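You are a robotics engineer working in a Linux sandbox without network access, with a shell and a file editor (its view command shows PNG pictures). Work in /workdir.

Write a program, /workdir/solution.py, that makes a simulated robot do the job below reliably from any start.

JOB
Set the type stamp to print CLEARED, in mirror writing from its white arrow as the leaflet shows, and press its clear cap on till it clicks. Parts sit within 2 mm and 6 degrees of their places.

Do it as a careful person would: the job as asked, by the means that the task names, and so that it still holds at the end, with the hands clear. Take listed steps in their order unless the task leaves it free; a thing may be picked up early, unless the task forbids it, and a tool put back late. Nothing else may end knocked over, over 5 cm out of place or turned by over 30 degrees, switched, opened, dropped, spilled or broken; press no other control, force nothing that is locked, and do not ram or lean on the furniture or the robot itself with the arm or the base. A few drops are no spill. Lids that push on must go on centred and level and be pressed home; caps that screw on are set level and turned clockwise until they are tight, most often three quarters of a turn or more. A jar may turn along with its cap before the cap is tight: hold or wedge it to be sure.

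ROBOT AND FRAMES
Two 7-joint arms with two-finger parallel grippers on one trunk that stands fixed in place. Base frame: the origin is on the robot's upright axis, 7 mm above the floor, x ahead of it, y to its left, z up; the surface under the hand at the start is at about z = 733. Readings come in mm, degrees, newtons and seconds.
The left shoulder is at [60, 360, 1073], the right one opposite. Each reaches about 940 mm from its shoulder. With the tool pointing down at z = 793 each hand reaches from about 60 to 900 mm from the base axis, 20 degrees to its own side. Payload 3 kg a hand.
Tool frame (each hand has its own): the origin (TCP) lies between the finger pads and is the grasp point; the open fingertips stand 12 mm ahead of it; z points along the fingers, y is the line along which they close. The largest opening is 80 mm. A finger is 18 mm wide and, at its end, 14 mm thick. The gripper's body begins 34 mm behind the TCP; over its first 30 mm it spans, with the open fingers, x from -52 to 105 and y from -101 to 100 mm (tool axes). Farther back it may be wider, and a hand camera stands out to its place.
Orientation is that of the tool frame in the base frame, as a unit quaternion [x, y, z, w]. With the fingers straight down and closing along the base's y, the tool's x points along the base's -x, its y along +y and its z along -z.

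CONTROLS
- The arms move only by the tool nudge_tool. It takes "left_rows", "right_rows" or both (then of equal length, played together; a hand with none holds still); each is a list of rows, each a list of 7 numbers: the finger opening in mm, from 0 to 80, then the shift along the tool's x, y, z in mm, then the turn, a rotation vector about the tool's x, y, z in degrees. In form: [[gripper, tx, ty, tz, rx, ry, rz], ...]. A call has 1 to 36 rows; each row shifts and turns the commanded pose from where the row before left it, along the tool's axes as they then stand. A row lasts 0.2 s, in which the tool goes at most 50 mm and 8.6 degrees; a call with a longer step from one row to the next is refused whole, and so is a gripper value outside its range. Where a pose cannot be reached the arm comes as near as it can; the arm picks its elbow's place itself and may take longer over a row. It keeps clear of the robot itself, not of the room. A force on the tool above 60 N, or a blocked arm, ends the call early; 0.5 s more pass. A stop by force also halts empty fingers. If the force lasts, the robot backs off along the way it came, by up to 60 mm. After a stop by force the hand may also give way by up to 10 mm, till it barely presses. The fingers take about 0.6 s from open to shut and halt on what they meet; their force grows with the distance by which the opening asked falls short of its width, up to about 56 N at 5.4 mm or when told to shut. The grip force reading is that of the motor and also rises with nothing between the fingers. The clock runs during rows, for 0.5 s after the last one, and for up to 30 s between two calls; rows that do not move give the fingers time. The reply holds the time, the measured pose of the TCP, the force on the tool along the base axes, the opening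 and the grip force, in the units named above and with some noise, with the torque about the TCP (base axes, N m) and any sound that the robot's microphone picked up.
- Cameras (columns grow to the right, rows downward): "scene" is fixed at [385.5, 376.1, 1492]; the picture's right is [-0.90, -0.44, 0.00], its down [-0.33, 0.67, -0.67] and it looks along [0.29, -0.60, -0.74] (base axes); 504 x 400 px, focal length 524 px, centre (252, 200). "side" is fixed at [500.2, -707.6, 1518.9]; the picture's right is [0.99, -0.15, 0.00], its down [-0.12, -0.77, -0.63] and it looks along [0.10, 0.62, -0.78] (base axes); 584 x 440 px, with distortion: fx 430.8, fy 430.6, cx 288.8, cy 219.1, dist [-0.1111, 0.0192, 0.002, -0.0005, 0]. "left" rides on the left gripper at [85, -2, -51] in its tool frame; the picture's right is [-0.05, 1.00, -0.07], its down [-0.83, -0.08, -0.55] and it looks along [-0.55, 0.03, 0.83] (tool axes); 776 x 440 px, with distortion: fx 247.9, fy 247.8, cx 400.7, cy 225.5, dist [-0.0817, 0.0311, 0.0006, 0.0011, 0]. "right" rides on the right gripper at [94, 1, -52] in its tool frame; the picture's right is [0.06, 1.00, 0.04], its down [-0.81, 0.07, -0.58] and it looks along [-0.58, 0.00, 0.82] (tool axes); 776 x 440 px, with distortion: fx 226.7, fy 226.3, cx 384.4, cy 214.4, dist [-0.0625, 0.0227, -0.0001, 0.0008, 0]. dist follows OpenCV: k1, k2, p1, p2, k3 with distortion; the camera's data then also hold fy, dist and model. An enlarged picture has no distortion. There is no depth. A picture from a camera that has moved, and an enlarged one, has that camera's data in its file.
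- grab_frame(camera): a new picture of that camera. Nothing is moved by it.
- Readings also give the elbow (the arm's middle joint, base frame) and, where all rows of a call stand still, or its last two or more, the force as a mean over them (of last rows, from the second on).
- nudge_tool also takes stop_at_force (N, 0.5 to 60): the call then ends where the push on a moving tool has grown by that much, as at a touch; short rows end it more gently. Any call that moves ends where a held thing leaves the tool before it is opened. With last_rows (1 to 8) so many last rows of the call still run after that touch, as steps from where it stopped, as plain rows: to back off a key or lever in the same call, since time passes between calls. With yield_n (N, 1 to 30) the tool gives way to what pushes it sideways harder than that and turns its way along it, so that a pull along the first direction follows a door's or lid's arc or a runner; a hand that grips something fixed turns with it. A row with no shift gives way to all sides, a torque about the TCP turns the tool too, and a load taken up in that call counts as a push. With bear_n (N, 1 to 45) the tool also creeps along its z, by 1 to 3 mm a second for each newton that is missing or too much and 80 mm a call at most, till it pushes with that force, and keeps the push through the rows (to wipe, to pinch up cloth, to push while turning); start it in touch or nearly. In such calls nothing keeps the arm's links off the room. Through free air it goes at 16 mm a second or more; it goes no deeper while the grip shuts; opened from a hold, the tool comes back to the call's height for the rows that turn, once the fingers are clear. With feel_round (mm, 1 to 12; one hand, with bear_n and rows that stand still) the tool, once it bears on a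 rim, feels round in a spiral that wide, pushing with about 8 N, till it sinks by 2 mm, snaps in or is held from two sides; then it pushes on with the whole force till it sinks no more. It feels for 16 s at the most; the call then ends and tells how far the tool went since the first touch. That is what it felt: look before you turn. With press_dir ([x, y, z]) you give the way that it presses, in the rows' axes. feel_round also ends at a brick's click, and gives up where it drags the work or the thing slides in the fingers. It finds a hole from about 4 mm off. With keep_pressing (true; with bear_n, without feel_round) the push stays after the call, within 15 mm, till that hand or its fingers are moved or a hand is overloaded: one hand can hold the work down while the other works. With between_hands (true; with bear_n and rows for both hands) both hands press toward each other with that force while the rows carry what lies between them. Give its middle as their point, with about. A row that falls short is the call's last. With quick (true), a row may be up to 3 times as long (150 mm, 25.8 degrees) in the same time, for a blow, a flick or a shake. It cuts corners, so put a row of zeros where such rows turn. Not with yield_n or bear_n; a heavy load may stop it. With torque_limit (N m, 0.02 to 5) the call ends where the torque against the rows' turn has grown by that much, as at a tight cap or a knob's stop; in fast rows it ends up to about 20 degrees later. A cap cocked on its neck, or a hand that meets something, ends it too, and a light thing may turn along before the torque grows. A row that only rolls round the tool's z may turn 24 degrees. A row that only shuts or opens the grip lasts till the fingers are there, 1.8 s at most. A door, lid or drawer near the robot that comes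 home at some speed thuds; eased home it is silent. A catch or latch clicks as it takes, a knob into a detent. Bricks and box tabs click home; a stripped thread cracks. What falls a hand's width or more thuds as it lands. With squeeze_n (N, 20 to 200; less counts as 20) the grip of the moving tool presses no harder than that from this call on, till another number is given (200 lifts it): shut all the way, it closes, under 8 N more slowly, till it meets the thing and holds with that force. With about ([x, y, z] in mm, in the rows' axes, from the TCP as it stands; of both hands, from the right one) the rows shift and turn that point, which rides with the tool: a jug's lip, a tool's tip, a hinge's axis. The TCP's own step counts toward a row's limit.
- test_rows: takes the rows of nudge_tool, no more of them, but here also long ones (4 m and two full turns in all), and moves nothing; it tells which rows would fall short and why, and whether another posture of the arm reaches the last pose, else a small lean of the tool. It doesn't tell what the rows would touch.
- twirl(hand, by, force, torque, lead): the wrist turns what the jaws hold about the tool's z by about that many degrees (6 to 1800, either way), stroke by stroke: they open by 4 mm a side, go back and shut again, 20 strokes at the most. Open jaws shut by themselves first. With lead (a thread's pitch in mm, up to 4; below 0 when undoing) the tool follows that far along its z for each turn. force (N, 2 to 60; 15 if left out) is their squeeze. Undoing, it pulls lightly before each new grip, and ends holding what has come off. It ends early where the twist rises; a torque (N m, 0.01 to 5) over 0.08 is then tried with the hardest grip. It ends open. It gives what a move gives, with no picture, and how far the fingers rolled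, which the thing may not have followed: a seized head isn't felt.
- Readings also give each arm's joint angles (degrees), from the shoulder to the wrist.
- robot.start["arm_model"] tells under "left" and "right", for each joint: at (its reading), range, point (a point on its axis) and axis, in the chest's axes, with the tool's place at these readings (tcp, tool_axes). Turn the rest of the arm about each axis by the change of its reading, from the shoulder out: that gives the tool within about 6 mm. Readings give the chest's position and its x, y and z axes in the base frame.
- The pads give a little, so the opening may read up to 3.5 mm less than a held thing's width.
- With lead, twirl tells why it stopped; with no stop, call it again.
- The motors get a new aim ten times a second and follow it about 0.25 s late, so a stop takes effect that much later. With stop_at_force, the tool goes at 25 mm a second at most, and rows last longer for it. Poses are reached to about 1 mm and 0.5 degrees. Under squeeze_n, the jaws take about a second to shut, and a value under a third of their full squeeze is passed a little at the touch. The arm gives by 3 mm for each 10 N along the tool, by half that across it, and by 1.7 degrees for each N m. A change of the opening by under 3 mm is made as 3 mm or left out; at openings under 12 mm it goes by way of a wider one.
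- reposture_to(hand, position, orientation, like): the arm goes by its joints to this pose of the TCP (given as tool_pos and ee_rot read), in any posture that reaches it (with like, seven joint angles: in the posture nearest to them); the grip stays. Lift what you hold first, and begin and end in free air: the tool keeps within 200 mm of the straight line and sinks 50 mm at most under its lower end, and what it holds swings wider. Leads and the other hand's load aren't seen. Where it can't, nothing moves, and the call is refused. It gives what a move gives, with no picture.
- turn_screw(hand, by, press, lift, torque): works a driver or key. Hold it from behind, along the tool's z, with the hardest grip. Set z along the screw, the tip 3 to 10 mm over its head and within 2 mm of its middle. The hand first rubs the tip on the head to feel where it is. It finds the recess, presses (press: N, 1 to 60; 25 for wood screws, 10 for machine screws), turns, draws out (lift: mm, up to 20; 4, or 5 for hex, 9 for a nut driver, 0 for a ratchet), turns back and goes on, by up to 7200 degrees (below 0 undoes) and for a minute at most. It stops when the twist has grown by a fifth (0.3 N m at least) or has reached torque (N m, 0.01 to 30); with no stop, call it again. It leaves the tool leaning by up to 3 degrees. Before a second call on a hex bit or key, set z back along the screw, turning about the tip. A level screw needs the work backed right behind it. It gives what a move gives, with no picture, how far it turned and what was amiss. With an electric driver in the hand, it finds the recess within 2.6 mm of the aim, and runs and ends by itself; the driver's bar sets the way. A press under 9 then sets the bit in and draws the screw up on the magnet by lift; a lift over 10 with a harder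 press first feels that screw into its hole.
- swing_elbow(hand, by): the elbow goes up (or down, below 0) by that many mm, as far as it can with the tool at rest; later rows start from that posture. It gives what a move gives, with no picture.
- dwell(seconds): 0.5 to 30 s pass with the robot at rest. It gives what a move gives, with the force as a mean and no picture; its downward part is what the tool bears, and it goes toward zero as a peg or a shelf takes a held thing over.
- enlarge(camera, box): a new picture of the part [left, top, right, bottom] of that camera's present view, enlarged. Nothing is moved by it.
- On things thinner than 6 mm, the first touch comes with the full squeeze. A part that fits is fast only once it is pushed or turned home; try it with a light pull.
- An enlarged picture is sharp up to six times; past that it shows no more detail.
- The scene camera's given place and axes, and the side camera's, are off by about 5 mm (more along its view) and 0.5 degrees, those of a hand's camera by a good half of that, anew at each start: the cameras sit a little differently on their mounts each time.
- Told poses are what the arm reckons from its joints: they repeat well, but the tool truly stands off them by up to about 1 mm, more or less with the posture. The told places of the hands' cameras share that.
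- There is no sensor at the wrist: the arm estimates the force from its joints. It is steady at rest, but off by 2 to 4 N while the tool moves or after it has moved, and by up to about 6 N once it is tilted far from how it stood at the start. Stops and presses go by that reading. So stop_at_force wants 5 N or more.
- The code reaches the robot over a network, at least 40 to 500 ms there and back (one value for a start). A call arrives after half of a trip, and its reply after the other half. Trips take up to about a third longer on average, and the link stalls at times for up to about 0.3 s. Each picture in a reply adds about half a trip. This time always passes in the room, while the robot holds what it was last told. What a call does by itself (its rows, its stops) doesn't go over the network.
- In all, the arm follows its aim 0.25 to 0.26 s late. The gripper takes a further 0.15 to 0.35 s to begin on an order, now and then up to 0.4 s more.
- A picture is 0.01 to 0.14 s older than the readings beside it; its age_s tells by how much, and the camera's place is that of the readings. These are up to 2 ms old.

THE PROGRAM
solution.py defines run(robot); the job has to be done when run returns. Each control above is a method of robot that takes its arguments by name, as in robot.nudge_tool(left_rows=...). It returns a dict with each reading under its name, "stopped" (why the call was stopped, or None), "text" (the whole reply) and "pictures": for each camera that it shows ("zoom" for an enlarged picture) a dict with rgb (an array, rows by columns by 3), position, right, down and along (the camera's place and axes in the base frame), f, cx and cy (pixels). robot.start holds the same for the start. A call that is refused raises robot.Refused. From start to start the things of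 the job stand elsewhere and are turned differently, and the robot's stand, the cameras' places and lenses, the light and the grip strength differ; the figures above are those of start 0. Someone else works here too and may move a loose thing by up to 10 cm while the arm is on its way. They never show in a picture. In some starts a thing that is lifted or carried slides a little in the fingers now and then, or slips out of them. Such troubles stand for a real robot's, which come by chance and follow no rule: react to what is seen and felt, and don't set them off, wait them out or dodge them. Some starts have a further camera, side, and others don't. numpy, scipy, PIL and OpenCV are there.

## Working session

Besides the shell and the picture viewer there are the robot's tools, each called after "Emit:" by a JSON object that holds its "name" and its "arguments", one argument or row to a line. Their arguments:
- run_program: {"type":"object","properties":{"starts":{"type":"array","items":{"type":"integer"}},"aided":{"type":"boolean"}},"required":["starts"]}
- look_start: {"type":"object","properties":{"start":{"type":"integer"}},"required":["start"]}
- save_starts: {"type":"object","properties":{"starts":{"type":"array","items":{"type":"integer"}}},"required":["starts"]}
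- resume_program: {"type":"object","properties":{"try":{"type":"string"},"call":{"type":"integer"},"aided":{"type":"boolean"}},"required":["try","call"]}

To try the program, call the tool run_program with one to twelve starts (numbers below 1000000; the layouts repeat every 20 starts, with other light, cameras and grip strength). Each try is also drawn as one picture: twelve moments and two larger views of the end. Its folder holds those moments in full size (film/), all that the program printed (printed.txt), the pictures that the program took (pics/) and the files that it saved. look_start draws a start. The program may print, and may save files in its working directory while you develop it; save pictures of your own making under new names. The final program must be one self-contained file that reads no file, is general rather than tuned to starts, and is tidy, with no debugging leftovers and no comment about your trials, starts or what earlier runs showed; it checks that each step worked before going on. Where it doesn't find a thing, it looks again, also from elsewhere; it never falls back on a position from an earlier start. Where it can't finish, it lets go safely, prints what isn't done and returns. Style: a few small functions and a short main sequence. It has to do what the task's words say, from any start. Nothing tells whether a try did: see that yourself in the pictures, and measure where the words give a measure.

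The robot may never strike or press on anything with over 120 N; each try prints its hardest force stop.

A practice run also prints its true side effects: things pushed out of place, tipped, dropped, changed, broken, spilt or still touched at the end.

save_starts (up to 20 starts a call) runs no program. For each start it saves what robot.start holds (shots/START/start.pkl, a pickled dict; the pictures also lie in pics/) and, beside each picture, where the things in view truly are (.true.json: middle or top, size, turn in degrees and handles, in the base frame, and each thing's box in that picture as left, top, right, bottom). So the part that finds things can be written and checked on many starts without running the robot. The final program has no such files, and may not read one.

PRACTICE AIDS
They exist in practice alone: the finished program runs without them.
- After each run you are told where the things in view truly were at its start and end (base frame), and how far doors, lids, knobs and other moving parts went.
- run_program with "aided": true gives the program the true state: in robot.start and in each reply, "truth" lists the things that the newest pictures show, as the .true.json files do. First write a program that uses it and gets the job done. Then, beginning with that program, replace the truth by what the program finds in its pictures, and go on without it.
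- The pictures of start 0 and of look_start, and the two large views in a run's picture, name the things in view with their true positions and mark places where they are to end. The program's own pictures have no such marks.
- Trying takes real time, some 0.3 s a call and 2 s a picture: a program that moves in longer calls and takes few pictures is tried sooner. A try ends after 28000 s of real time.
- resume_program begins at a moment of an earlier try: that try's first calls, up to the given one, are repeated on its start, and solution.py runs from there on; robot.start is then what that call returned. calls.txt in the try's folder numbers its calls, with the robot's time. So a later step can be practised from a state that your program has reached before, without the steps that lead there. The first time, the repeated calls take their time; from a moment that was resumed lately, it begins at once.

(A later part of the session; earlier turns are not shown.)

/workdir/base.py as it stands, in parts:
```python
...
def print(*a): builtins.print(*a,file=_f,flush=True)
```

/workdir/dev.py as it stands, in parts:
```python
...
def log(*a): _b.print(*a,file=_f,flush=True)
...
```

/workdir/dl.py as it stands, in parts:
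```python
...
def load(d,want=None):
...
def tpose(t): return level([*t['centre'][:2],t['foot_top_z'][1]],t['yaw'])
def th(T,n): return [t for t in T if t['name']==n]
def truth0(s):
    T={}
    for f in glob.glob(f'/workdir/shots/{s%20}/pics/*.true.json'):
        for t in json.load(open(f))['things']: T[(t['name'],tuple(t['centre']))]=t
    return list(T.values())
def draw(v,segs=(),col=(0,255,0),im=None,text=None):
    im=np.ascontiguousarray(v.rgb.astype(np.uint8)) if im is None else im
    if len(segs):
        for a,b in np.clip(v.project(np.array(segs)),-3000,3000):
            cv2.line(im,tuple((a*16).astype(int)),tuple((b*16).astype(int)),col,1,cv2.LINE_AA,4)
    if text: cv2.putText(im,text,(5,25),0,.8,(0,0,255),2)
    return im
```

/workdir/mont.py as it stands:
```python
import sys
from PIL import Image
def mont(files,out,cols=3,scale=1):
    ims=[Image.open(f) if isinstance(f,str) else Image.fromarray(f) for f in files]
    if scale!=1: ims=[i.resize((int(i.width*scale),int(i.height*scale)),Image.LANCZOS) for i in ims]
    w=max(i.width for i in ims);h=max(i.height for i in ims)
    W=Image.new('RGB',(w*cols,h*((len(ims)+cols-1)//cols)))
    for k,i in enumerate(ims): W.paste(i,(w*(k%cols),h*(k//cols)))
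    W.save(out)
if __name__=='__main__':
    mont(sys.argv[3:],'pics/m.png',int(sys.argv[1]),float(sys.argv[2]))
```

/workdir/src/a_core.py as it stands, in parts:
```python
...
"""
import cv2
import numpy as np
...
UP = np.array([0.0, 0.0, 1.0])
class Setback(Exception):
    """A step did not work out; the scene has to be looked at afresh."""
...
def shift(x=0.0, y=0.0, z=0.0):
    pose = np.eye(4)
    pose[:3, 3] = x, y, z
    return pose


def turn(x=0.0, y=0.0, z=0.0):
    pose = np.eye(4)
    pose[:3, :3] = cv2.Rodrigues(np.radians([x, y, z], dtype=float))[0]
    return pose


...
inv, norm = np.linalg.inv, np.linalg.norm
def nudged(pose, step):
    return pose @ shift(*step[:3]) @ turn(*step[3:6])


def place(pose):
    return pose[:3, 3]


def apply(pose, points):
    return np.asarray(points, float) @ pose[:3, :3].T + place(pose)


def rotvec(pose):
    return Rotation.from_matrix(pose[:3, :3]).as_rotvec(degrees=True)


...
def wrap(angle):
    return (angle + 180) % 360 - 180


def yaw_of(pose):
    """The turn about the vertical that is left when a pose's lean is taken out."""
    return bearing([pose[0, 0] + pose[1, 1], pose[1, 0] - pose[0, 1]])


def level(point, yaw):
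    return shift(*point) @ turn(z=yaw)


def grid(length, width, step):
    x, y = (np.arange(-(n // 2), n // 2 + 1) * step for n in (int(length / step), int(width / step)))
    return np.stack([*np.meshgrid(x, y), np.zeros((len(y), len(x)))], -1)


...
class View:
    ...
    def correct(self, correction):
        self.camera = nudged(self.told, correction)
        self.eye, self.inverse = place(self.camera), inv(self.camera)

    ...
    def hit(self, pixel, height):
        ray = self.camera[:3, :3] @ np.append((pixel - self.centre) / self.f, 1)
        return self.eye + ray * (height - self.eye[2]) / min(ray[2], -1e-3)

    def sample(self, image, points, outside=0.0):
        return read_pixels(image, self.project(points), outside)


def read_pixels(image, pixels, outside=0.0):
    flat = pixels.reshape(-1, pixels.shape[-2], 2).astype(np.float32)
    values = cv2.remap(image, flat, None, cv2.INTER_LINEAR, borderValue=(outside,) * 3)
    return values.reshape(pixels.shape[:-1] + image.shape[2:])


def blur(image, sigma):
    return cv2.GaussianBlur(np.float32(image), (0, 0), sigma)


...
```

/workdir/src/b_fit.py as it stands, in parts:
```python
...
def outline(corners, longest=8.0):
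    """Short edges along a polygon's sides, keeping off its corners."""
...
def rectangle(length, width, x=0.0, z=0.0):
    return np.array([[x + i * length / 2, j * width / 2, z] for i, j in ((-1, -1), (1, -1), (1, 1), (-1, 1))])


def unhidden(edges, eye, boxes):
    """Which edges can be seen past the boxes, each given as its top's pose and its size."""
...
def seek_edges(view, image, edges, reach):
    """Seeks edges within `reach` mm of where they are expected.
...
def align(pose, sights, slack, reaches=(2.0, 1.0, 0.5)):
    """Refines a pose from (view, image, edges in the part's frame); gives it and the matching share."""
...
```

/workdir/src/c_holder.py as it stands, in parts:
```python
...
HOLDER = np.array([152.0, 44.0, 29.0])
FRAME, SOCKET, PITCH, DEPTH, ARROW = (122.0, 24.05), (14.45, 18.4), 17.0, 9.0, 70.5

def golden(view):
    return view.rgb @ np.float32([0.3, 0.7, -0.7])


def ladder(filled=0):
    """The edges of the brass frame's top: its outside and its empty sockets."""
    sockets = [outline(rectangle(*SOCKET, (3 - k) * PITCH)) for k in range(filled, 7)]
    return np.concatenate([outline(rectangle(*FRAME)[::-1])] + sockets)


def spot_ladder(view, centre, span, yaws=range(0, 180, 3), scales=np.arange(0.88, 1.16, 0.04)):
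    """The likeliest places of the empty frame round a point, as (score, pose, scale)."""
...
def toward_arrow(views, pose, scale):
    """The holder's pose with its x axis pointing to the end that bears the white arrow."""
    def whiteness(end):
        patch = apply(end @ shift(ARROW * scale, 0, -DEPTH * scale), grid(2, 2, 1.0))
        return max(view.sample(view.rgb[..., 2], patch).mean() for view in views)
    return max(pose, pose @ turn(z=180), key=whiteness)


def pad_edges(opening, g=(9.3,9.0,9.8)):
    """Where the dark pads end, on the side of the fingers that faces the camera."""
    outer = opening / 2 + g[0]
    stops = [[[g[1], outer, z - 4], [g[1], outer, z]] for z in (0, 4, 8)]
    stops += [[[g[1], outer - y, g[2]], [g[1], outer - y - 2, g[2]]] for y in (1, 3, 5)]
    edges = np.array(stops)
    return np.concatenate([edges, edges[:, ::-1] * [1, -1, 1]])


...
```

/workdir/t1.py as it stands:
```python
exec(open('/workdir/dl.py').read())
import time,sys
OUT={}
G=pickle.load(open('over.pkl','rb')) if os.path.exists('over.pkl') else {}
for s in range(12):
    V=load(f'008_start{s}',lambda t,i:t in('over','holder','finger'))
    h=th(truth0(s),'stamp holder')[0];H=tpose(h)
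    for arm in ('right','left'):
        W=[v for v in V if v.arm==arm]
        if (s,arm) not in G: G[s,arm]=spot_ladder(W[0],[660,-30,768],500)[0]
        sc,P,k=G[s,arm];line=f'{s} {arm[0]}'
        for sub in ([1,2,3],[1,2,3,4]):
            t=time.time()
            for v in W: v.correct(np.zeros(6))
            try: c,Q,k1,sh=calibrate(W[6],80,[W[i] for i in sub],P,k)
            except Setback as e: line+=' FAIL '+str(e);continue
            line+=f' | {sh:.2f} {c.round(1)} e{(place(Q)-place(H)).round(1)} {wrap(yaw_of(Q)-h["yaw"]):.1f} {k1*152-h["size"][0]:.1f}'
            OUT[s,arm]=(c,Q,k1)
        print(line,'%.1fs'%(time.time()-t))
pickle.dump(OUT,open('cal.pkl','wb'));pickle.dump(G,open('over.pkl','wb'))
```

View /workdir/pics/m.png

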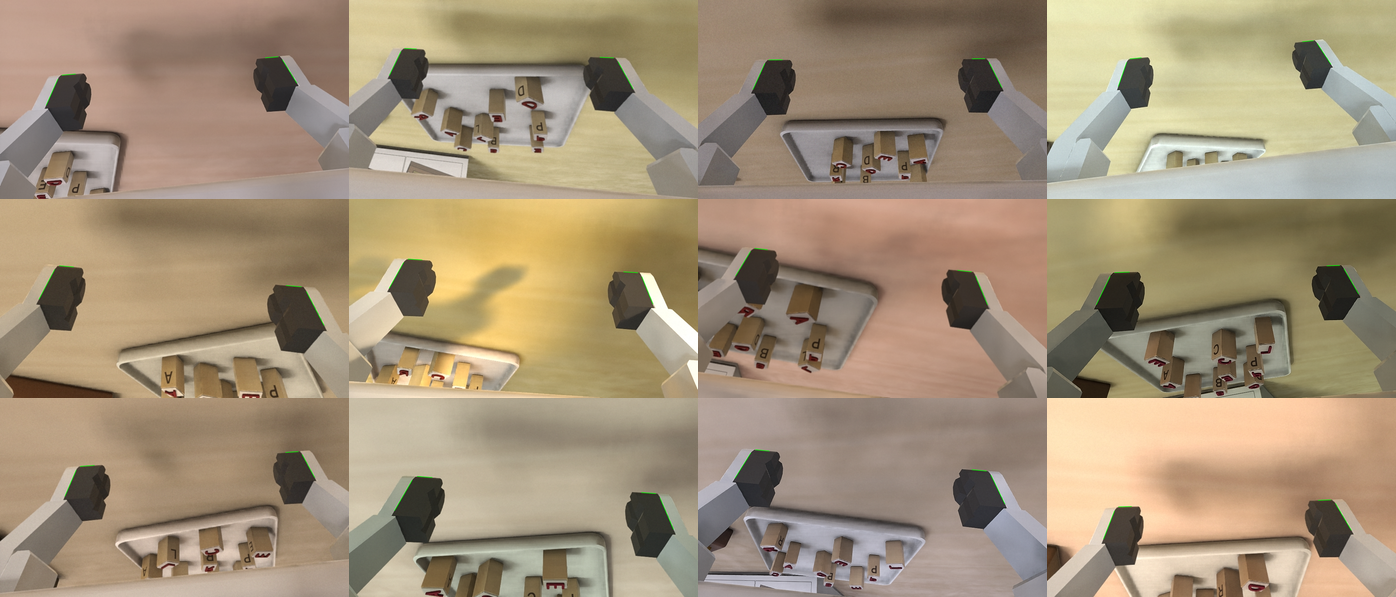

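```bash
cd /workdir && python3 - <<'EOF'
s=open('src/c_holder.py').read()
i=s.index('def pad_edges')
s=s[:i]+'''def pad_edges(opening):
    """Where the dark pads end, on the side of the fingers that faces the camera."""
    outer = opening / 2 + PAD[1]
    sides = [[[PAD[0], outer, z - 4], [PAD[0], outer, z]] for z in (0, 4, 8)]
    tips = [[[PAD[0], outer - y, PAD[2]], [PAD[0], outer - y - 2, PAD[2]]] for y in (1, 3, 5)]
    edges = np.array(sides + tips)
    return np.concatenate([edges, edges[:, ::-1] * [1, -1, 1]])


def sight_ladder(view, guess, scale):
    """The pose at which the empty frame fits one close picture, and the share of edges that match."""
    tries = []
    for _, pose, size in spot_ladder(view, place(guess), 60, yaw_of(guess) + np.arange(-3, 4, 1.5),
                                     scale * np.arange(0.86, 1.15, 0.02))[:4]:
        pose[:3, 3] = view.eye + (place(pose) - view.eye) * scale / size
        tries.append(align(pose, [(view, golden(view), ladder() * scale)], [5, 5, 5, 0.5, 0.5, 3]))
    return max(tries, key=lambda found: found[1])


def calibrate(fingers, opening, views, guess, scale):
    """Solves for the camera's correction, the holder's pose and the kit's scale together."""
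    def expect_pads(numbers):
        for view in (fingers, *views):
            view.correct(numbers[:6])
        return [(fingers, fingers.rgb[..., 1], apply(fingers.tool, pad_edges(opening)))]

    def expect(numbers):
        edges = apply(nudged(guess, numbers[6:12]), frame * (scale + numbers[12]))
        return expect_pads(numbers) + [(view, image, edges) for view, image, _, _ in sighted]

    def rough(numbers):
        misses = [miss(edges) for (miss, _), (_, _, edges) in zip(sought, expect(numbers))]
        return np.concatenate(misses + [0.3 * numbers / slack])

    frame, slack = ladder(), [3, 3, 3, 0.3, 0.3, 0.3, 30, 30, 30, 0.1, 0.1, 5, 0.1]
    first, pads_share = fit(expect_pads, slack[:6], (6, 3, 1.5, 0.5))
    sighted = [(view, golden(view), *sight_ladder(view, guess, scale)) for view in views]
    sighted = [entry for entry in sighted if entry[3] > 0.7]
    if pads_share < 0.8 or len(sighted) < 3:
        raise Setback("the fingers or the holder were not seen well enough")
    sought = [seek_edges(*expect_pads(first)[0], 0.5)]
    sought += [seek_edges(view, image, apply(pose, frame * scale), 0.5) for view, image, pose, _ in sighted]
    start = least_squares(rough, np.append(first, np.zeros(7)), loss="soft_l1", f_scale=0.3, x_scale=slack).x
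    numbers, share = fit(expect, slack, (1.0, 0.5), start)
    if share < 0.8:
        raise Setback("the pictures of the holder do not agree")
    holder, scale = nudged(guess, numbers[6:12]), scale + numbers[12]
    return numbers[:6], toward_arrow(views, level(place(holder), yaw_of(holder)), scale), scale, share
'''
s=s.replace("FRAME, SOCKET,","PAD = (9.0, 9.3, 9.8)\nFRAME, SOCKET,",1)
open('src/c_holder.py','w').write(s)
EOF
sed -i 's/(\[1,2,3\],\[1,2,3,4\])/([1,2,3,4,5],[1,2,3])/' t1.py; python3 t1.py
```

```text
0 r | 0.97 [-0.  -4.5  2.3 -0.1 -0.1 -0.1] e[-1.1 -0.2 -0.7] 0.1 0.3 | 1.00 [-0.7 -3.9  2.6 -0.   0.1 -0. ] e[-1.  -0.1 -0.3] 0.1 -0.0 0.5s
0 l | 0.97 [ 3.1  0.9 -3.7  0.2 -0.  -0. ] e[ 0.   1.5 -1.3] 0.1 0.1 | 0.99 [ 2.7  1.1 -3.7  0.3  0.1 -0.1] e[ 0.1  1.6 -1.2] 0.2 0.0 0.4s
1 r | 0.92 [-0.5 -0.3 -2.4  0.   0.4  0.2] e[ 0.3 -0.6 -0.2] -0.1 0.8 | 0.99 [ 0.5  0.3 -2.   0.2 -0.   0.4] e[ 0.3 -0.5  0.2] -0.4 0.2 0.5s
1 l | 0.93 [ 0.7  3.7  5.7  0.4 -0.1 -0.2] e[ 0.4 -0.5  0.6] -0.2 -0.2 | 0.96 [ 0.8  2.9  5.2  0.2 -0.1 -0.4] e[ 0.4 -0.7 -0.4] -0.0 1.1 0.5s
2 r | 0.98 [-1.3  1.2 -0.   0.1  0.3  0.2] e[0.1 0.1 1.1] 0.0 0.3 | 1.00 [-0.7  0.4  0.3  0.1  0.1  0.4] e[ 0.   0.1 -0.4] -0.2 1.1 0.4s
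2 l | 0.97 [-1.6 -0.4 -3.1 -0.1  0.3 -0.2] e[-0.9 -0.  -0. ] 0.2 0.8 | 0.99 [-1.9 -0.3 -3.1 -0.1  0.4 -0.2] e[-0.9  0.   0.2] 0.3 0.5 0.5s
3 r | 0.98 [-1.6 -5.4 -9.3 -0.2 -0.5 -0.2] e[ 0.6  0.3 -0.1] 0.1 0.7 | 0.97 [-2.9 -4.9 -8.1  0.1 -0.1 -0.3] e[ 0.6  0.2 -0.5] 0.5 -0.0 0.5s
3 l | 0.98 [-0.9  0.4 -1.4 -0.  -0.1  0. ] e[-0.2 -0.1 -0.1] -0.3 -0.1 | 0.99 [-1.8  1.  -1.   0.3  0.2 -0.3] e[-0.1 -0.  -0.5] 0.0 -0.2 0.4s
4 r | 0.98 [ 1.3  0.3  3.4  0.2 -0.3 -0.1] e[-0.2  0.2 -0. ] -0.6 -0.9 | 0.99 [ 1.2  0.3  3.5  0.2 -0.2 -0. ] e[-0.2  0.1 -0.3] -0.6 -0.7 0.5s
4 l | 0.95 [-2.7 -1.6  6.2  0.1  0.1  0.8] e[ 0.5  0.4 -0.2] -1.0 -1.4 | 0.97 [-2.7 -1.   5.1  0.1  0.1  0.9] e[0.5 0.4 1.1] -1.1 -1.3 0.5s
5 r | 0.98 [ 1.3  0.1  3.8  0.3  0.1 -0. ] e[-0.   0.1  0.3] -0.3 0.4 | 0.99 [ 1.7  0.1  4.6  0.5 -0.  -0. ] e[-0.   0.1 -0.2] -0.3 0.2 0.5s
5 l | 0.98 [-0.1  0.8 -3.1  0.   0.1  0. ] e[-0.1 -0.5  0.6] -0.0 1.8 | 0.99 [ 0.1 -0.8 -1.3 -0.   0.1  0.1] e[-0.1 -0.6 -2. ] -0.0 1.9 0.4s
6 r | 0.94 [-1.1 -2.9  1.8 -0.   0.3 -0. ] e[-0.6 -0.3 -0.5] -0.3 0.9 | 1.00 [ 0.2 -2.8  2.1  0.1 -0.1 -0.2] e[-0.5 -0.3 -0.7] -0.3 0.8 0.5s
6 l | 0.96 [ 1.1 -0.7 -1.7 -0.2  0.5 -0.2] e[-0.5 -0.4 -0.1] 0.1 0.2 | 0.99 [ 1.5 -0.4 -1.9  0.   0.4 -0. ] e[-0.6 -0.4 -0.7] -0.1 0.9 0.5s
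7 r | 0.92 [ 0.6 -0.8 -3.2  0.2 -0.1 -0.2] e[0.6 0.5 0.8] -0.1 0.4 | 0.99 [ 0.5 -1.4 -2.5  0.1 -0.1 -0.1] e[ 0.6  0.5 -0.1] -0.2 0.3 0.4s
7 l | 0.98 [-0.  -1.2 -0.4 -0.1  0.2 -0.2] e[ 0.3  0.4 -0.7] -0.2 0.7 | 1.00 [-0.7 -0.8 -0.8 -0.1  0.5 -0.4] e[ 0.4  0.4 -0.2] 0.2 0.5 0.4s
8 r | 0.93 [-1.3 -1.2 -1.9  0.2  0.4 -0.2] e[ 1.3 -0.5  0.3] 0.4 0.2 | 1.00 [ 0.3 -1.  -1.6  0.3 -0.1 -0.3] e[ 1.4 -0.4  0.6] 0.3 -0.5 0.4s
8 l | 0.91 [-3.1  2.8 -3.3 -0.2 -0.1  0.1] e[ 0.5 -0.2  0.8] 0.2 0.3 | 0.97 [-2.7  3.1 -2.6 -0.1 -0.4  0.2] e[ 0.7 -0.3  1.2] -0.1 -0.6 0.5s
9 r | 0.98 [-2.1  0.3 -1.6  0.3 -0.2 -0. ] e[-0.5 -0.  -0.1] 0.1 0.2 | 0.99 [-2.5  1.  -0.5  0.5 -0.  -0.1] e[-0.4 -0.   0.8] 0.3 -1.4 0.5s
9 l | 0.98 [-5.3 -1.1  3.2 -0.1  0.6 -0.9] e[ 0.3  0.2 -0.9] 1.5 0.2 | 0.97 [-4.6 -0.8  1.9 -0.2  0.3 -0.7] e[ 0.2 -0.   0.3] 1.1 0.4 0.4s
10 r | 0.90 [ 0.9  0.3 -3.2  0.3  0.2 -0.2] e[-0.3  0.9  0.9] 0.2 0.0 | 0.97 [ 0.6 -0.9 -2.   0.1  0.4 -0.7] e[-0.   0.8 -0.8] 0.6 0.4 0.4s
10 l | 0.98 [ 0.4  2.2  6.4  0.1 -0.4 -0. ] e[0.3 0.4 1.5] -0.5 0.6 | 0.98 [ 0.1  2.2  6.5  0.1 -0.2 -0. ] e[0.3 0.4 1.4] -0.4 0.6 0.4s
11 r | 0.97 [-1.4  0.1  3.  -0.4 -0.4 -0.1] e[ 0.5 -0.2 -0.3] -0.2 0.0 | 0.99 [-1.5 -0.3  3.3 -0.4 -0.4 -0. ] e[ 0.5 -0.2 -0.7] -0.3 0.0 0.4s
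11 l | 0.98 [-2.  -0.6 -4.9  0.4 -0.1  0.3] e[ 0.5 -0.2 -0.1] -0.4 -0.1 | 0.99 [-1.2 -1.3 -5.   0.2 -0.3  0.3] e[ 0.5 -0.1 -0.7] -0.5 0.5 0.4s
```

```bash
cd /workdir && sed -i 's/(\[1,2,3,4,5\],\[1,2,3\])/([1,2,3,4,5],)/' t1.py; python3 t1.py >/dev/null; python3 -c "
exec(open('dl.py').read())
C=pickle.load(open('cal.pkl','rb'));ims=[]
for s,a in ((3,'right'),(5,'left')):
    v=[v for v in load(f'008_start{s}',lambda tag,n:tag=='finger') if v.arm==a][0]
    v.correct(C[s,a][0]);ims.append(draw(v,apply(v.tool,pad_edges(80))))
    ims.append(f'runs/008_start{s}/pics/000_{a}.png')
mont(ims,'pics/m.png',2,.8)
"
```

```text
(no output)
```

View /workdir/pics/m.png

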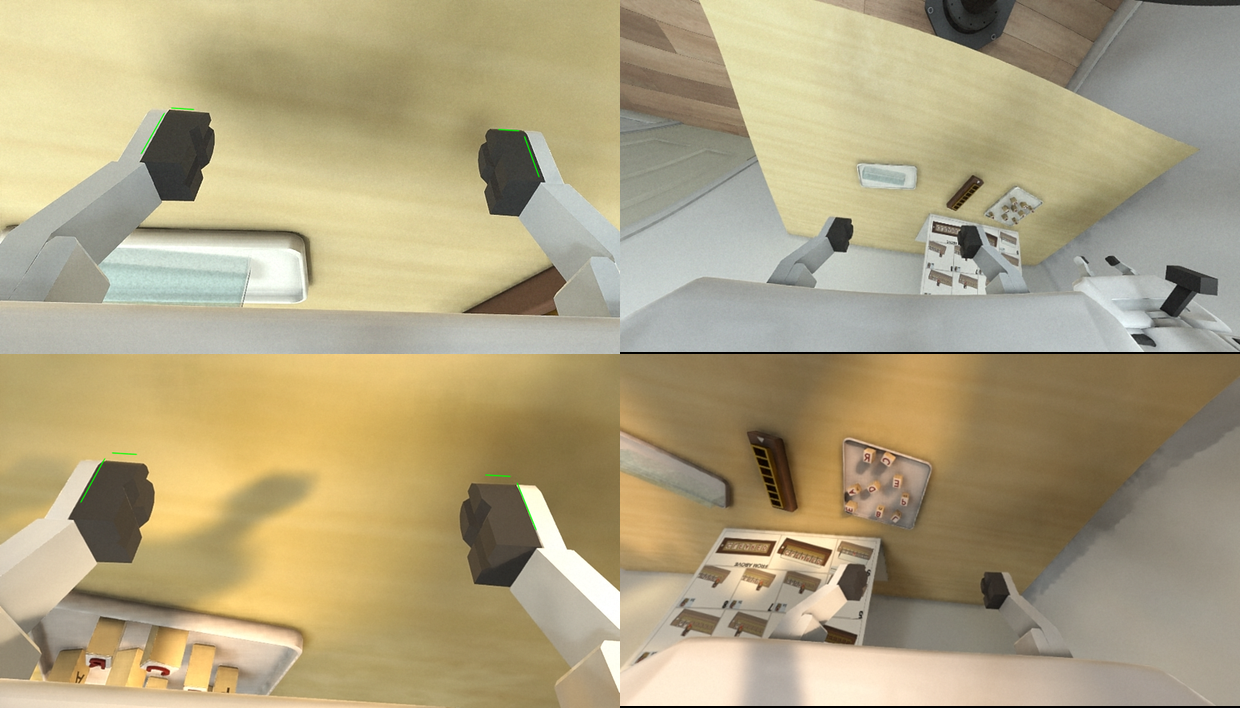

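```bash
cd /workdir && cat > t2.py <<'EOF'
exec(open('/workdir/dl.py').read())
C=pickle.load(open('cal.pkl','rb'))
for s in range(12):
    V=load(f'008_start{s}',lambda t,i:t in('over','holder','finger'))
    h=th(truth0(s),'stamp holder')[0];H=tpose(h)
    for arm in ('right','left'):
        W=[v for v in V if v.arm==arm];c,P,k=C[s,arm]
        if s==0: print([(v.centre.round(0),round(v.f)) for v in W],rotvec(inv(W[1].tool)@W[1].told),rotvec(inv(W[6].tool)@W[6].told))
        for v in W: v.correct(c);v.f0=v.f
        so=[]
        for v in W[:6]:
            p,sh=align(P,[(v,golden(v),ladder()*k)],[5,5,5,1,1,3])
            if sh>.7: so.append(seek_edges(v,golden(v),apply(p,ladder()*k),.5)[0])
        F=W[6];pe=apply(F.tool,pad_edges(F.opening))
        def ex(n):
            F.correct(n);return [(F,F.rgb[...,1],pe)]
        q,sh=fit(ex,[5,5,5,.5,.5,.5],(3,1.5,.5),c);fm=seek_edges(*ex(q)[0],.5)[0]
        line=f'{s} {arm[0]} {len(so)}'
        for ff in (0,1):
            def f(x):
                for v in W: v.correct(x[:6]);v.f=v.f0*(1+ff*x[11]/100)
                e=apply(level(x[6:9],x[9]),ladder()*x[10])
                return np.concatenate([m(e) for m in so]+[2*fm(pe),[x[11]*.01]])
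            r=least_squares(f,np.r_[c,place(P),yaw_of(P),k,0],loss='soft_l1',f_scale=.3);x=r.x
            line+=f' | {x[:6].round(1)} f{x[11]:.1f} z{x[8]-H[2,3]:.1f} yaw{wrap(x[9]-h["yaw"]):.1f} L{x[10]*152-h["size"][0]:.1f} r{np.median(abs(r.fun)):.2f} fr{np.abs(fm(pe)).mean():.2f}'
        print(line)
EOF
python3 t2.py
```

```text
[(array([371., 322.]), 326), (array([355., 461.]), 466), (array([369., 335.]), 370), (array([387., 328.]), 620), (array([352., 354.]), 506), (array([347., 342.]), 518), (array([419., -32.]), 527)] [-26.5  -28.34  83.09] [-26.44 -28.22  83.14]
0 r 5 | [-0.3 -3.9  2.6  0.  -0.  -0. ] f0.0 z-0.4 yaw0.1 L-0.0 r0.12 fr0.14 | [-0.3 -3.9  2.7  0.  -0.  -0. ] f-0.0 z-0.4 yaw0.1 L-0.0 r0.12 fr0.14
[(array([434., 309.]), 322), (array([519., 334.]), 481), (array([388., 229.]), 485), (array([530., 317.]), 548), (array([751., -27.]), 584), (array([419., 291.]), 511), (array([386.,   0.]), 482)] [-28.74 -24.48  91.26] [-28.87 -24.39  91.24]
0 l 4 | [ 2.5  1.3 -3.9  0.3  0.2 -0.2] f0.0 z-1.3 yaw0.3 L0.1 r0.05 fr0.11 | [ 2.4  1.3 -3.7  0.3  0.2 -0.2] f-0.2 z-1.2 yaw0.3 L0.1 r0.05 fr0.10
1 r 5 | [-0.6 -0.1 -2.2  0.1  0.4  0.2] f0.0 z0.2 yaw-0.0 L0.2 r0.12 fr0.12 | [-0.4 -0.  -0.8  0.1  0.4  0.2] f-1.1 z0.3 yaw-0.0 L0.2 r0.11 fr0.05
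1 l 5 | [ 0.8  3.4  5.8  0.4 -0.1 -0.4] f0.0 z0.2 yaw-0.0 L0.0 r0.11 fr0.15 | [ 0.9  3.3  5.5  0.4 -0.1 -0.4] f0.3 z0.1 yaw-0.0 L0.0 r0.11 fr0.13
2 r 5 | [-1.   0.3  0.5 -0.   0.2  0.2] f0.0 z0.3 yaw-0.0 L0.5 r0.06 fr0.06 | [-1.   0.3  0.5 -0.   0.2  0.2] f0.1 z0.3 yaw-0.0 L0.5 r0.06 fr0.05
2 l 4 | [-1.5  0.1 -2.8  0.   0.2  0. ] f0.0 z0.1 yaw0.0 L0.4 r0.08 fr0.14 | [-1.6  0.  -2.3  0.   0.3 -0. ] f-0.4 z0.1 yaw0.0 L0.6 r0.08 fr0.13
3 r 5 | [-2.8 -5.3 -9.  -0.1 -0.2  0.1] f0.0 z-0.2 yaw0.1 L0.8 r0.08 fr0.15 | [-2.8 -5.2 -8.9 -0.1 -0.2  0.1] f-0.1 z-0.2 yaw0.1 L0.7 r0.08 fr0.15
3 l 4 | [-0.8  0.4 -1.2  0.  -0.2 -0.2] f0.0 z-0.1 yaw-0.2 L-0.1 r0.05 fr0.11 | [-0.7  0.4 -1.5  0.  -0.2 -0.2] f0.2 z-0.2 yaw-0.2 L-0.2 r0.05 fr0.11
4 r 4 | [ 1.   0.1  3.3  0.1 -0.2  0.1] f0.0 z-0.2 yaw-0.7 L-0.5 r0.07 fr0.11 | [ 0.9  0.1  3.1  0.1 -0.2  0. ] f0.2 z-0.2 yaw-0.6 L-0.5 r0.07 fr0.10
4 l 4 | [-3.4 -1.5  5.1  0.   0.3  0. ] f0.0 z-0.4 yaw-0.3 L0.1 r0.11 fr0.09 | [-3.4 -1.5  4.9  0.   0.3  0.1] f0.2 z-0.4 yaw-0.3 L0.1 r0.11 fr0.09
5 r 5 | [ 1.2 -0.3  4.   0.2  0.2  0. ] f0.0 z0.1 yaw-0.3 L0.4 r0.06 fr0.14 | [ 1.2 -0.3  4.1  0.2  0.2  0. ] f-0.0 z0.1 yaw-0.3 L0.4 r0.06 fr0.14
5 l 4 | [ 1.1 -0.6 -0.5 -0.1 -0.2  0.1] f0.0 z-0.8 yaw-0.3 L0.4 r0.09 fr0.13 | [ 0.9 -0.6  0.5 -0.1 -0.2  0.1] f-0.8 z-0.6 yaw-0.3 L0.6 r0.08 fr0.15
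6 r 5 | [-0.4 -3.   2.  -0.   0.1 -0.1] f0.0 z-0.4 yaw-0.3 L0.6 r0.14 fr0.26 | [-0.4 -2.9  3.1 -0.   0.1 -0.1] f-0.9 z-0.2 yaw-0.3 L0.5 r0.14 fr0.26
6 l 4 | [ 1.3 -0.7 -1.8 -0.2  0.4 -0.1] f0.0 z-0.1 yaw-0.0 L0.3 r0.12 fr0.04 | [ 1.3 -0.8 -1.3 -0.2  0.4 -0.1] f-0.5 z-0.0 yaw-0.0 L0.5 r0.12 fr0.05
7 r 5 | [ 0.3 -1.6 -2.7  0.  -0.1 -0.2] f0.0 z0.1 yaw-0.2 L0.5 r0.08 fr0.17 | [ 0.3 -1.6 -2.8  0.  -0.1 -0.2] f0.1 z0.1 yaw-0.2 L0.6 r0.08 fr0.17
7 l 6 | [-0.3 -0.9 -0.7 -0.1  0.3 -0.1] f0.0 z-0.4 yaw-0.2 L0.8 r0.07 fr0.12 | [-0.1 -0.8 -1.1 -0.1  0.2 -0.1] f0.3 z-0.4 yaw-0.2 L0.8 r0.06 fr0.09
8 r 5 | [-0.9 -1.1 -2.   0.3  0.4 -0.3] f0.0 z0.3 yaw0.5 L0.3 r0.09 fr0.24 | [-0.8 -1.  -1.3  0.3  0.3 -0.3] f-0.5 z0.4 yaw0.5 L0.2 r0.09 fr0.23
8 l 5 | [-3.2  3.  -3.3 -0.2 -0.1 -0. ] f0.0 z0.9 yaw0.3 L0.2 r0.11 fr0.08 | [-3.3  3.  -2.8 -0.2 -0.1 -0. ] f-0.4 z0.9 yaw0.3 L0.2 r0.10 fr0.07
9 r 5 | [-2.6  0.5 -1.6  0.4 -0.1  0. ] f0.0 z-0.0 yaw0.1 L0.3 r0.08 fr0.11 | [-2.5  0.6 -0.9  0.4 -0.1  0. ] f-0.4 z0.0 yaw0.1 L0.2 r0.07 fr0.14
9 l 4 | [-5.1 -1.2  2.4 -0.2  0.5 -0.5] f0.0 z-0.4 yaw1.0 L0.6 r0.09 fr0.19 | [-5.  -1.2  2.3 -0.2  0.5 -0.5] f0.1 z-0.5 yaw1.0 L0.5 r0.09 fr0.19
10 r 5 | [ 0.7 -0.6 -2.4  0.   0.3 -0.1] f0.0 z0.2 yaw0.0 L0.0 r0.10 fr0.21 | [ 0.7 -0.6 -2.4  0.   0.3 -0.1] f0.0 z0.2 yaw0.0 L0.0 r0.10 fr0.21
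10 l 4 | [ 0.3  2.2  7.1  0.2 -0.3 -0.3] f0.0 z1.2 yaw-0.2 L0.1 r0.06 fr0.11 | [ 0.3  2.1  7.5  0.1 -0.2 -0.3] f-0.4 z1.3 yaw-0.2 L0.1 r0.06 fr0.11
11 r 5 | [-1.5 -0.1  3.3 -0.3 -0.4 -0.1] f0.0 z-0.6 yaw-0.2 L0.0 r0.07 fr0.26 | [-1.4 -0.   3.7 -0.3 -0.4 -0.1] f-0.3 z-0.6 yaw-0.2 L-0.0 r0.07 fr0.25
11 l 5 | [-1.5 -0.8 -4.7  0.3 -0.2  0.2] f0.0 z-0.2 yaw-0.3 L-0.2 r0.09 fr0.19 | [-1.4 -0.9 -5.   0.3 -0.2  0.2] f0.2 z-0.3 yaw-0.3 L-0.2 r0.09 fr0.17
```

```bash
cd /workdir && python3 -c "
exec(open('dl.py').read())
v=[v for v in load(f'008_start3',lambda tag,n:tag=='finger') if v.arm=='right'][0]
pe=apply(v.tool,pad_edges(80));ims=[draw(v,pe)]
def ex(n):
    v.correct(n);return [(v,v.rgb[...,1],pe)]
for r in ((6,),(6,3),(6,3,1.5,.5)):
    q,sh=fit(ex,[3,3,3,.3,.3,.3],r);print(q,sh,seek_edges(*ex(q)[0],.5)[0](pe));ims.append(draw(v,pe))
mont(ims,'pics/m.png',2,.7)
"
```

```text
[-1.37 -3.4  -3.28  0.03 -0.01  0.08] 0.9166666666666666 [ 0.19  0.2   0.2  -0.23 -0.26 -0.21  0.24  0.29  0.33 -0.03  0.05 -0.25]
[-1.35 -3.42 -3.74  0.03 -0.01  0.1 ] 1.0 [ 0.04  0.05  0.05 -0.09 -0.1  -0.04  0.02  0.08  0.12  0.11  0.02 -0.12]
[-1.3  -3.37 -3.91  0.05 -0.02  0.14] 1.0 [-0.    0.    0.01 -0.02 -0.02  0.03 -0.05  0.01  0.06  0.13  0.   -0.1 ]
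```

View /workdir/pics/m.png

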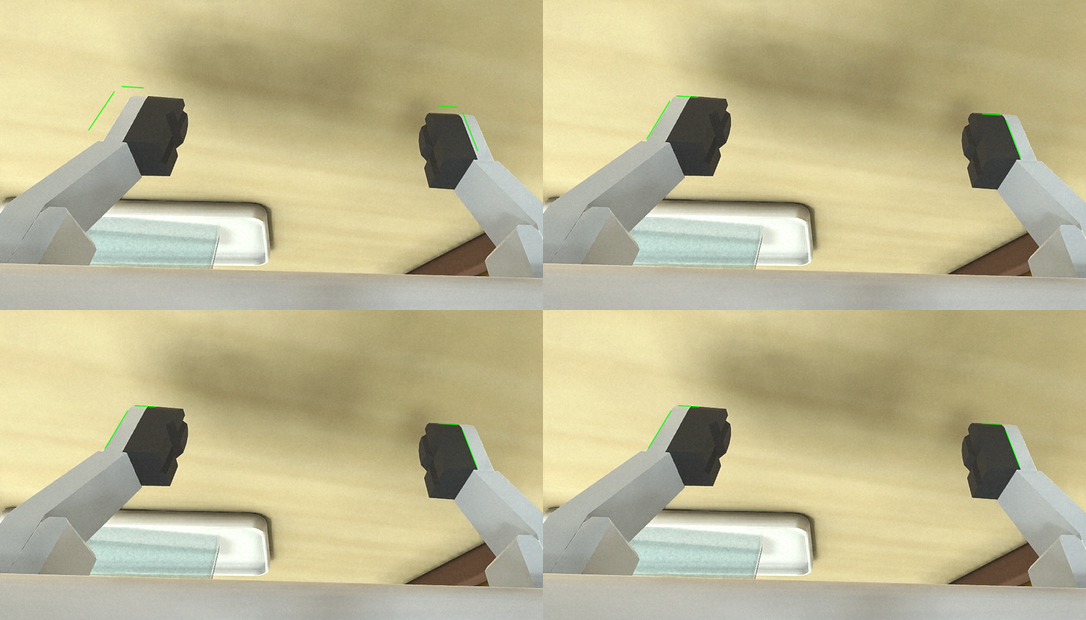

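```bash
cd /workdir && python3 - <<'EOF'
s=open('src/c_holder.py').read()
i=s.index('def calibrate')
s=s[:i]+'''def calibrate(fingers, opening, views, guess, scale):
    """Solves for the camera's correction, the holder's pose and the kit's scale together."""
    def expect_pads(correction):
        for view in (fingers, *views):
            view.correct(correction)
        return [(fingers, lightness, pads)]

    def misfit(numbers):
        expect_pads(numbers[:6])
        edges = apply(level(numbers[6:9], numbers[9]), frame * numbers[10])
        return np.concatenate([2 * pad_misses(pads), numbers[3:6]] + [misses(edges) for misses in sought])

    frame, pads = ladder(), apply(fingers.tool, pad_edges(opening))
    lightness = 60 * np.log(fingers.rgb[..., 1] + 10)
    correction, share = fit(expect_pads, [5, 5, 8, 0.3, 0.3, 0.3], (13, 6, 3, 1.5, 0.5))
    pad_misses, _ = seek_edges(*expect_pads(correction)[0], 0.5)
    sighted = [(view, *sight_ladder(view, guess, scale)) for view in views]
    sought = [seek_edges(view, golden(view), apply(pose, frame * scale), 0.5)[0]
              for view, pose, matching in sighted if matching > 0.7]
    if share < 0.8 or len(sought) < 3:
        raise Setback("the fingers or the holder were not seen well enough")
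    start = [*correction, *place(guess), yaw_of(guess), scale]
    numbers = least_squares(misfit, least_squares(misfit, start).x, loss="soft_l1", f_scale=0.3).x
    if np.percentile(abs(misfit(numbers)), 80) > 0.5 or abs(pad_misses(pads)).mean() > 0.5:
        raise Setback("the pictures of the holder do not agree")
    return numbers[:6], toward_arrow(views, level(numbers[6:9], numbers[9]), numbers[10]), numbers[10]
'''
open('src/c_holder.py','w').write(s)
EOF
sed -i 's/c,Q,k1,sh=/c,Q,k1=/; s/ {sh:.2f}//' t1.py; python3 t1.py
```

```text
0 r | [-0.3 -4.1  2.6 -0.  -0.  -0. ] e[-1.  -0.3 -0.5] 0.1 0.0 0.7s
0 l | [ 2.6  1.1 -3.9  0.3  0.1 -0.2] e[ 0.1  1.5 -1.3] 0.3 0.2 0.6s
1 r | [-0.5 -0.2 -2.2  0.   0.4  0.2] e[ 0.3 -0.6  0.1] -0.0 0.2 0.7s
1 l | [ 0.8  3.2  5.8  0.3 -0.1 -0.4] e[ 0.4 -0.5  0.1] -0.0 0.1 0.7s
2 r | [-1.   0.3  0.6 -0.   0.2  0.2] e[0.1 0.1 0.3] -0.0 0.5 0.6s
2 l | [-1.4  0.1 -2.7  0.   0.2  0. ] e[-1.  -0.1  0.1] -0.0 0.4 0.6s
3 r | [-2.7 -5.3 -9.  -0.1 -0.2  0.1] e[ 0.6  0.2 -0.3] 0.1 0.8 0.6s
3 l | [-0.8  0.4 -1.1  0.  -0.2 -0.2] e[-0.2 -0.  -0.1] -0.2 -0.2 0.6s
4 r | [ 1.   0.1  3.3  0.1 -0.2  0. ] e[-0.1  0.2 -0.3] -0.6 -0.4 0.6s
4 l | [-3.4 -1.6  5.1  0.   0.3  0.1] e[ 0.7  0.4 -0.4] -0.3 0.2 0.6s
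5 r | [ 1.2 -0.4  4.   0.2  0.1  0. ] e[-0.   0.1  0. ] -0.3 0.4 0.6s
5 l | [ 1.  -0.7 -0.6 -0.1 -0.2  0.1] e[-0.3 -0.3 -0.8] -0.2 0.6 0.6s
6 r | [-0.4 -3.   2.1 -0.   0.1 -0.1] e[-0.5 -0.2 -0.5] -0.3 0.6 0.7s
6 l | [ 1.5 -0.8 -1.8 -0.2  0.3 -0. ] e[-0.6 -0.4 -0.2] -0.1 0.3 0.7s
7 r FAIL the pictures of the holder do not agree 0.7s
7 l | [ 0.  -0.8 -0.6 -0.   0.1 -0.1] e[ 0.3  0.4 -0.4] -0.2 0.7 0.6s
8 r | [-0.9 -1.2 -2.   0.3  0.3 -0.3] e[ 1.3 -0.3  0.3] 0.5 0.3 0.6s
8 l | [-3.2  3.  -3.3 -0.2 -0.1 -0. ] e[ 0.6 -0.4  0.8] 0.3 0.2 0.6s
9 r | [-2.6  0.5 -1.5  0.4 -0.1  0. ] e[-0.5 -0.  -0.1] 0.1 0.2 0.7s
9 l | [-4.8 -1.1  2.6 -0.2  0.4 -0.4] e[ 0.1 -0.1 -0.4] 0.9 0.4 0.6s
10 r | [ 0.8 -0.6 -2.4  0.   0.2 -0.1] e[-0.   0.8  0.1] 0.0 0.0 0.6s
10 l | [ 0.3  2.1  7.   0.1 -0.2 -0.3] e[0.3 0.4 1.2] -0.2 0.2 0.6s
11 r | [-1.5 -0.1  3.3 -0.4 -0.4 -0.1] e[ 0.5 -0.2 -0.7] -0.2 0.0 0.7s
11 l | [-1.5 -0.9 -4.7  0.3 -0.2  0.2] e[ 0.5 -0.1 -0.3] -0.3 -0.1 0.6s
```

```bash
cd /workdir && python3 - <<'EOF'
s=open('src/c_holder.py').read()
i=s.index('    def misfit(numbers):\n        expect_pads')
s=s[:i]+'''    def misses(numbers):
        expect_pads(numbers[:6])
        edges = apply(level(numbers[6:9], numbers[9]), frame * numbers[10])
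        return [miss(edges) for miss in sought] + [2 * pad_misses(pads), numbers[3:6]]

    frame, pads = ladder(), apply(fingers.tool, pad_edges(opening))
    lightness = 60 * np.log(fingers.rgb[..., 1] + 10)
    correction, share = fit(expect_pads, [5, 5, 8, 0.3, 0.3, 0.3], (13, 6, 3, 1.5, 0.5))
    pad_misses, _ = seek_edges(*expect_pads(correction)[0], 0.5)
    sighted = [(view, *sight_ladder(view, guess, scale)) for view in views]
    sought = [seek_edges(view, golden(view), apply(pose, frame * scale), 0.5)[0]
              for view, pose, matching in sighted if matching > 0.7]
    while share > 0.8 and len(sought) >= 3:
        numbers = [*correction, *place(guess), yaw_of(guess), scale]
        for loss in ("linear", "soft_l1"):
            numbers = least_squares(lambda n: np.concatenate(misses(n)), numbers, loss=loss, f_scale=0.3).x
        *errors, pad_error, _ = [np.percentile(abs(miss), 80) for miss in misses(numbers)]
        if max(errors) < 0.8 and pad_error < 1.2:
            return numbers[:6], toward_arrow(views, level(numbers[6:9], numbers[9]), numbers[10]), numbers[10]
        del sought[np.argmax(errors)]
    raise Setback("the pictures of the fingers and the holder do not agree")
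'''
open('src/c_holder.py','w').write(s)
EOF
python3 t1.py | grep -E "FAIL|^7"
cat > src/d_letters.py <<'EOF'


# ---------------------------------------------------------------- the letter blocks

BLOCK = np.array([14.0, 18.0, 24.0])
RELIEF, WOOD_TOP, STROKE = 1.4, 2.4, 1.07


def arc(x, y, rx, ry, first=90, last=270):
    angles = np.radians(np.linspace(first, last, 16))
    return list(zip(x + rx * np.cos(angles), y + ry * np.sin(angles)))


MIRRORED = {
    "C": [arc(-0.64, 0, 4.09, 5.5, -133, 133)],
    "L": [[(3.25, 5.5), (3.25, -5.5), (-3.25, -5.5)]],
    "E": [[(-3.1, 5.5), (3.1, 5.5), (3.1, -5.5), (-3.1, -5.5)], [(3.1, 0), (-2.05, 0)]],
    "A": [[(-3.9, -5.5), (0, 5.5), (3.9, -5.5)], [(-2.6, -2), (2.6, -2)]],
    "R": [[(3.3, -5.5), (3.3, 5.5), *arc(0, 2.63, 3.1, 2.87), (3.3, -0.25)], [(0.2, -0.25), (-3.3, -5.5)]],
    "D": [[(3.42, -5.5), (3.42, 5.5), *arc(2.4, 0, 5.8, 5.5), (3.42, -5.5)]],
    "P": [[(3.2, -5.5), (3.2, 5.5), *arc(0, 2.45, 3.2, 3.05), (3.2, -0.6)]],
    "B": [[(3.2, 0.35), *arc(0, -2.58, 3.2, 2.92), (3.2, -5.5), (3.2, 5.5), *arc(0.2, 2.93, 2.8, 2.57)]],
}


@cache
def glyph(letter):
    """A letter's face drawn at 20 pixels a mm, its centroid, and edges with the ink on their right."""
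    ink = np.zeros((481, 481), np.uint8)
    strokes = [np.int32(np.round(np.array(stroke) * 20 + 240)) for stroke in MIRRORED[letter]]
    cv2.polylines(ink, strokes, False, 1, round(40 * STROKE))
    rims = [(rim[::24, 0] - 240) / 20 for rim in cv2.findContours(ink, cv2.RETR_LIST, cv2.CHAIN_APPROX_NONE)[0]]
    edges = np.concatenate([np.stack([rim[:-1], rim[1:]], 1) for rim in rims])
    centroid = (np.argwhere(ink).mean(0)[::-1] - 240) / 20
    straight = norm(edges[:, 1] - edges[:, 0], axis=1) > 1.1
    return blur(ink, 8), np.append(centroid, 0), np.pad(edges[straight], ((0, 0), (0, 0), (0, 1)))


@cache
def templates():
    """Every letter at every turn, round its centroid."""
    names = [(letter, yaw) for letter in MIRRORED for yaw in range(0, 360, 4)]
    faces = [read_pixels(glyph(letter)[0], apply(level(glyph(letter)[1], -yaw), PATCH)[..., :2] * 20 + 240)
             for letter, yaw in names]
    return names, np.array([standardised(face) for face in faces])


PATCH = grid(20, 20, 0.5)


def standardised(values):
    values = values.ravel() - values.mean()
    return values / (norm(values) + 1e-9)


def redness(view):
    return 100 * np.log((view.rgb[..., 0] + 6) / (view.rgb[..., 1] + 6))


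def red_blobs(view):
    """Each patch of red ink, as its middle and a picture of it alone."""
    red = blur(redness(view), 0.7)
    peak = cv2.dilate(red, np.ones((9, 9)))
    count, labels, stats, middles = cv2.connectedComponentsWithStats(np.uint8((peak > 62) & (red > 0.55 * peak)))
    return [(middles[k], np.float32(labels == k)) for k in range(1, count) if stats[k, cv2.CC_STAT_AREA] > 30]


def read_face(view, ink, plane, scale):
    """Reads ink whose centroid lies at a plane's origin; gives (score, letter, the block's pose)."""
    names, faces = templates()
    scores = faces @ standardised(blur(view.sample(ink, apply(plane, PATCH * scale)), 0.7))
    letter, yaw = names[scores.argmax()]
    return scores.max(), letter, plane @ turn(z=yaw) @ shift(*(UP * RELIEF / 2 - glyph(letter)[1]) * scale)


def letter_edges(letter, eye):
    """The outline of a raised letter as it shows from a place in its own frame."""
    edges = glyph(letter)[2].copy()
    facing = np.cross(edges[:, 1] - edges[:, 0], eye - edges[:, 0])[:, 2] < 0
    edges[facing, :, 2] = -RELIEF
    return edges


def side_edges(size, top, eye):
    """The borders of those sides of a box that face the eye."""
    rim, edges = rectangle(*size[:2]), np.zeros((0, 2, 3))
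    for a, b in zip(rim, np.roll(rim, -1, 0)):
        if np.cross(b - a, eye - a)[2] < -0.2 * norm(b - a) * norm(eye - a):
            side = np.array([a - UP * top, b - UP * top, b - UP * size[2], a - UP * size[2]])
            edges = np.concatenate([edges, outline(side, 4.0)])
    return edges


def block_sights(view, letter, pose, scale, hiding=()):
    eye = apply(inv(pose), view.eye) / scale
    sights = (redness(view), letter_edges(letter, eye)), (view.rgb, side_edges(BLOCK, WOOD_TOP, eye))
    return [(view, image, scale * edges[unhidden(apply(pose, edges * scale), view.eye, hiding)])
            for image, edges in sights]
EOF
sed -i 's/^import cv2/from functools import cache\n\nimport cv2/' src/a_core.py
cat > t3.py <<'EOF'
exec(open('/workdir/dl.py').read())
C=pickle.load(open('cal.pkl','rb'));ims=[]
for s in range(12):
    c,P,k=C[s,'left'];top=P[2,3]-29*k+4+24*k
    for v in load(f'008_start{s}',lambda t,i:t=='tray'):
        v.correct(c);out=[];segs=[];bad=[]
        for m,ink in red_blobs(v):
            sc,l,p=read_face(v,ink,shift(*v.hit(m,top-.7)),k)
            T=[t for t in v.truth if t['name'].startswith('letter') and norm(place(tpose(t))-place(p))<8]
            if T:
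                q,sh=align(p,block_sights(v,l,p,k),[3,3,0,0,0,5],(1,.5))
                t=T[0];out.append((l==t['name'][7].upper(),sc,sh,norm(place(q)-place(tpose(t))),abs(wrap(yaw_of(p)-t['yaw'])),abs(wrap(yaw_of(q)-t['yaw']))))
                segs+=[apply(q,e) for _,_,e in block_sights(v,l,q,k)]
            else: bad.append(sc)
        out=np.array(out);print(s,len(out),out.min(0)[:3],out.max(0)[3:],'false',len(bad),np.round(max(bad,default=0),2))
        ims.append(draw(v,np.concatenate(segs)))
mont([ims[i] for i in(0,3,5,7)],'pics/m.png',2,1)
EOF
python3 t3.py
```

```text
7 r | [ 0.6 -1.6 -2.6  0.1 -0.2 -0.1] e[0.7 0.5 0.1] -0.3 0.3 0.7s
7 l | [ 0.  -0.8 -0.6 -0.   0.1 -0.1] e[ 0.3  0.4 -0.4] -0.2 0.7 0.6s
0 9 [1.   0.93 0.62] [2.53 3.   2.47] false 7 0.84
1 7 [0.   0.62 0.32] [ 2.01 49.   47.32] false 3 0.67
2 9 [1.   0.92 0.68] [1.37 2.   2.01] false 5 0.7
3 4 [0.   0.58 0.23] [  2.58 150.   146.76] false 2 0.59
4 9 [1.   0.92 0.54] [1.5  4.   3.47] false 8 0.73
5 9 [1.   0.94 0.47] [1.37 2.   1.98] false 1 0.49
6 9 [1.   0.93 0.47] [1.74 5.   2.75] false 0 0
7 9 [1.   0.93 0.55] [1.47 5.   2.64] false 6 0.69
8 9 [1.   0.94 0.46] [1.54 3.   1.93] false 2 0.69
9 9 [1.   0.91 0.61] [1.51 5.   3.35] false 5 0.75
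10 9 [1.   0.95 0.6 ] [2.06 3.   2.52] false 8 0.77
11 9 [1.   0.92 0.62] [0.94 5.   5.32] false 8 0.84
```

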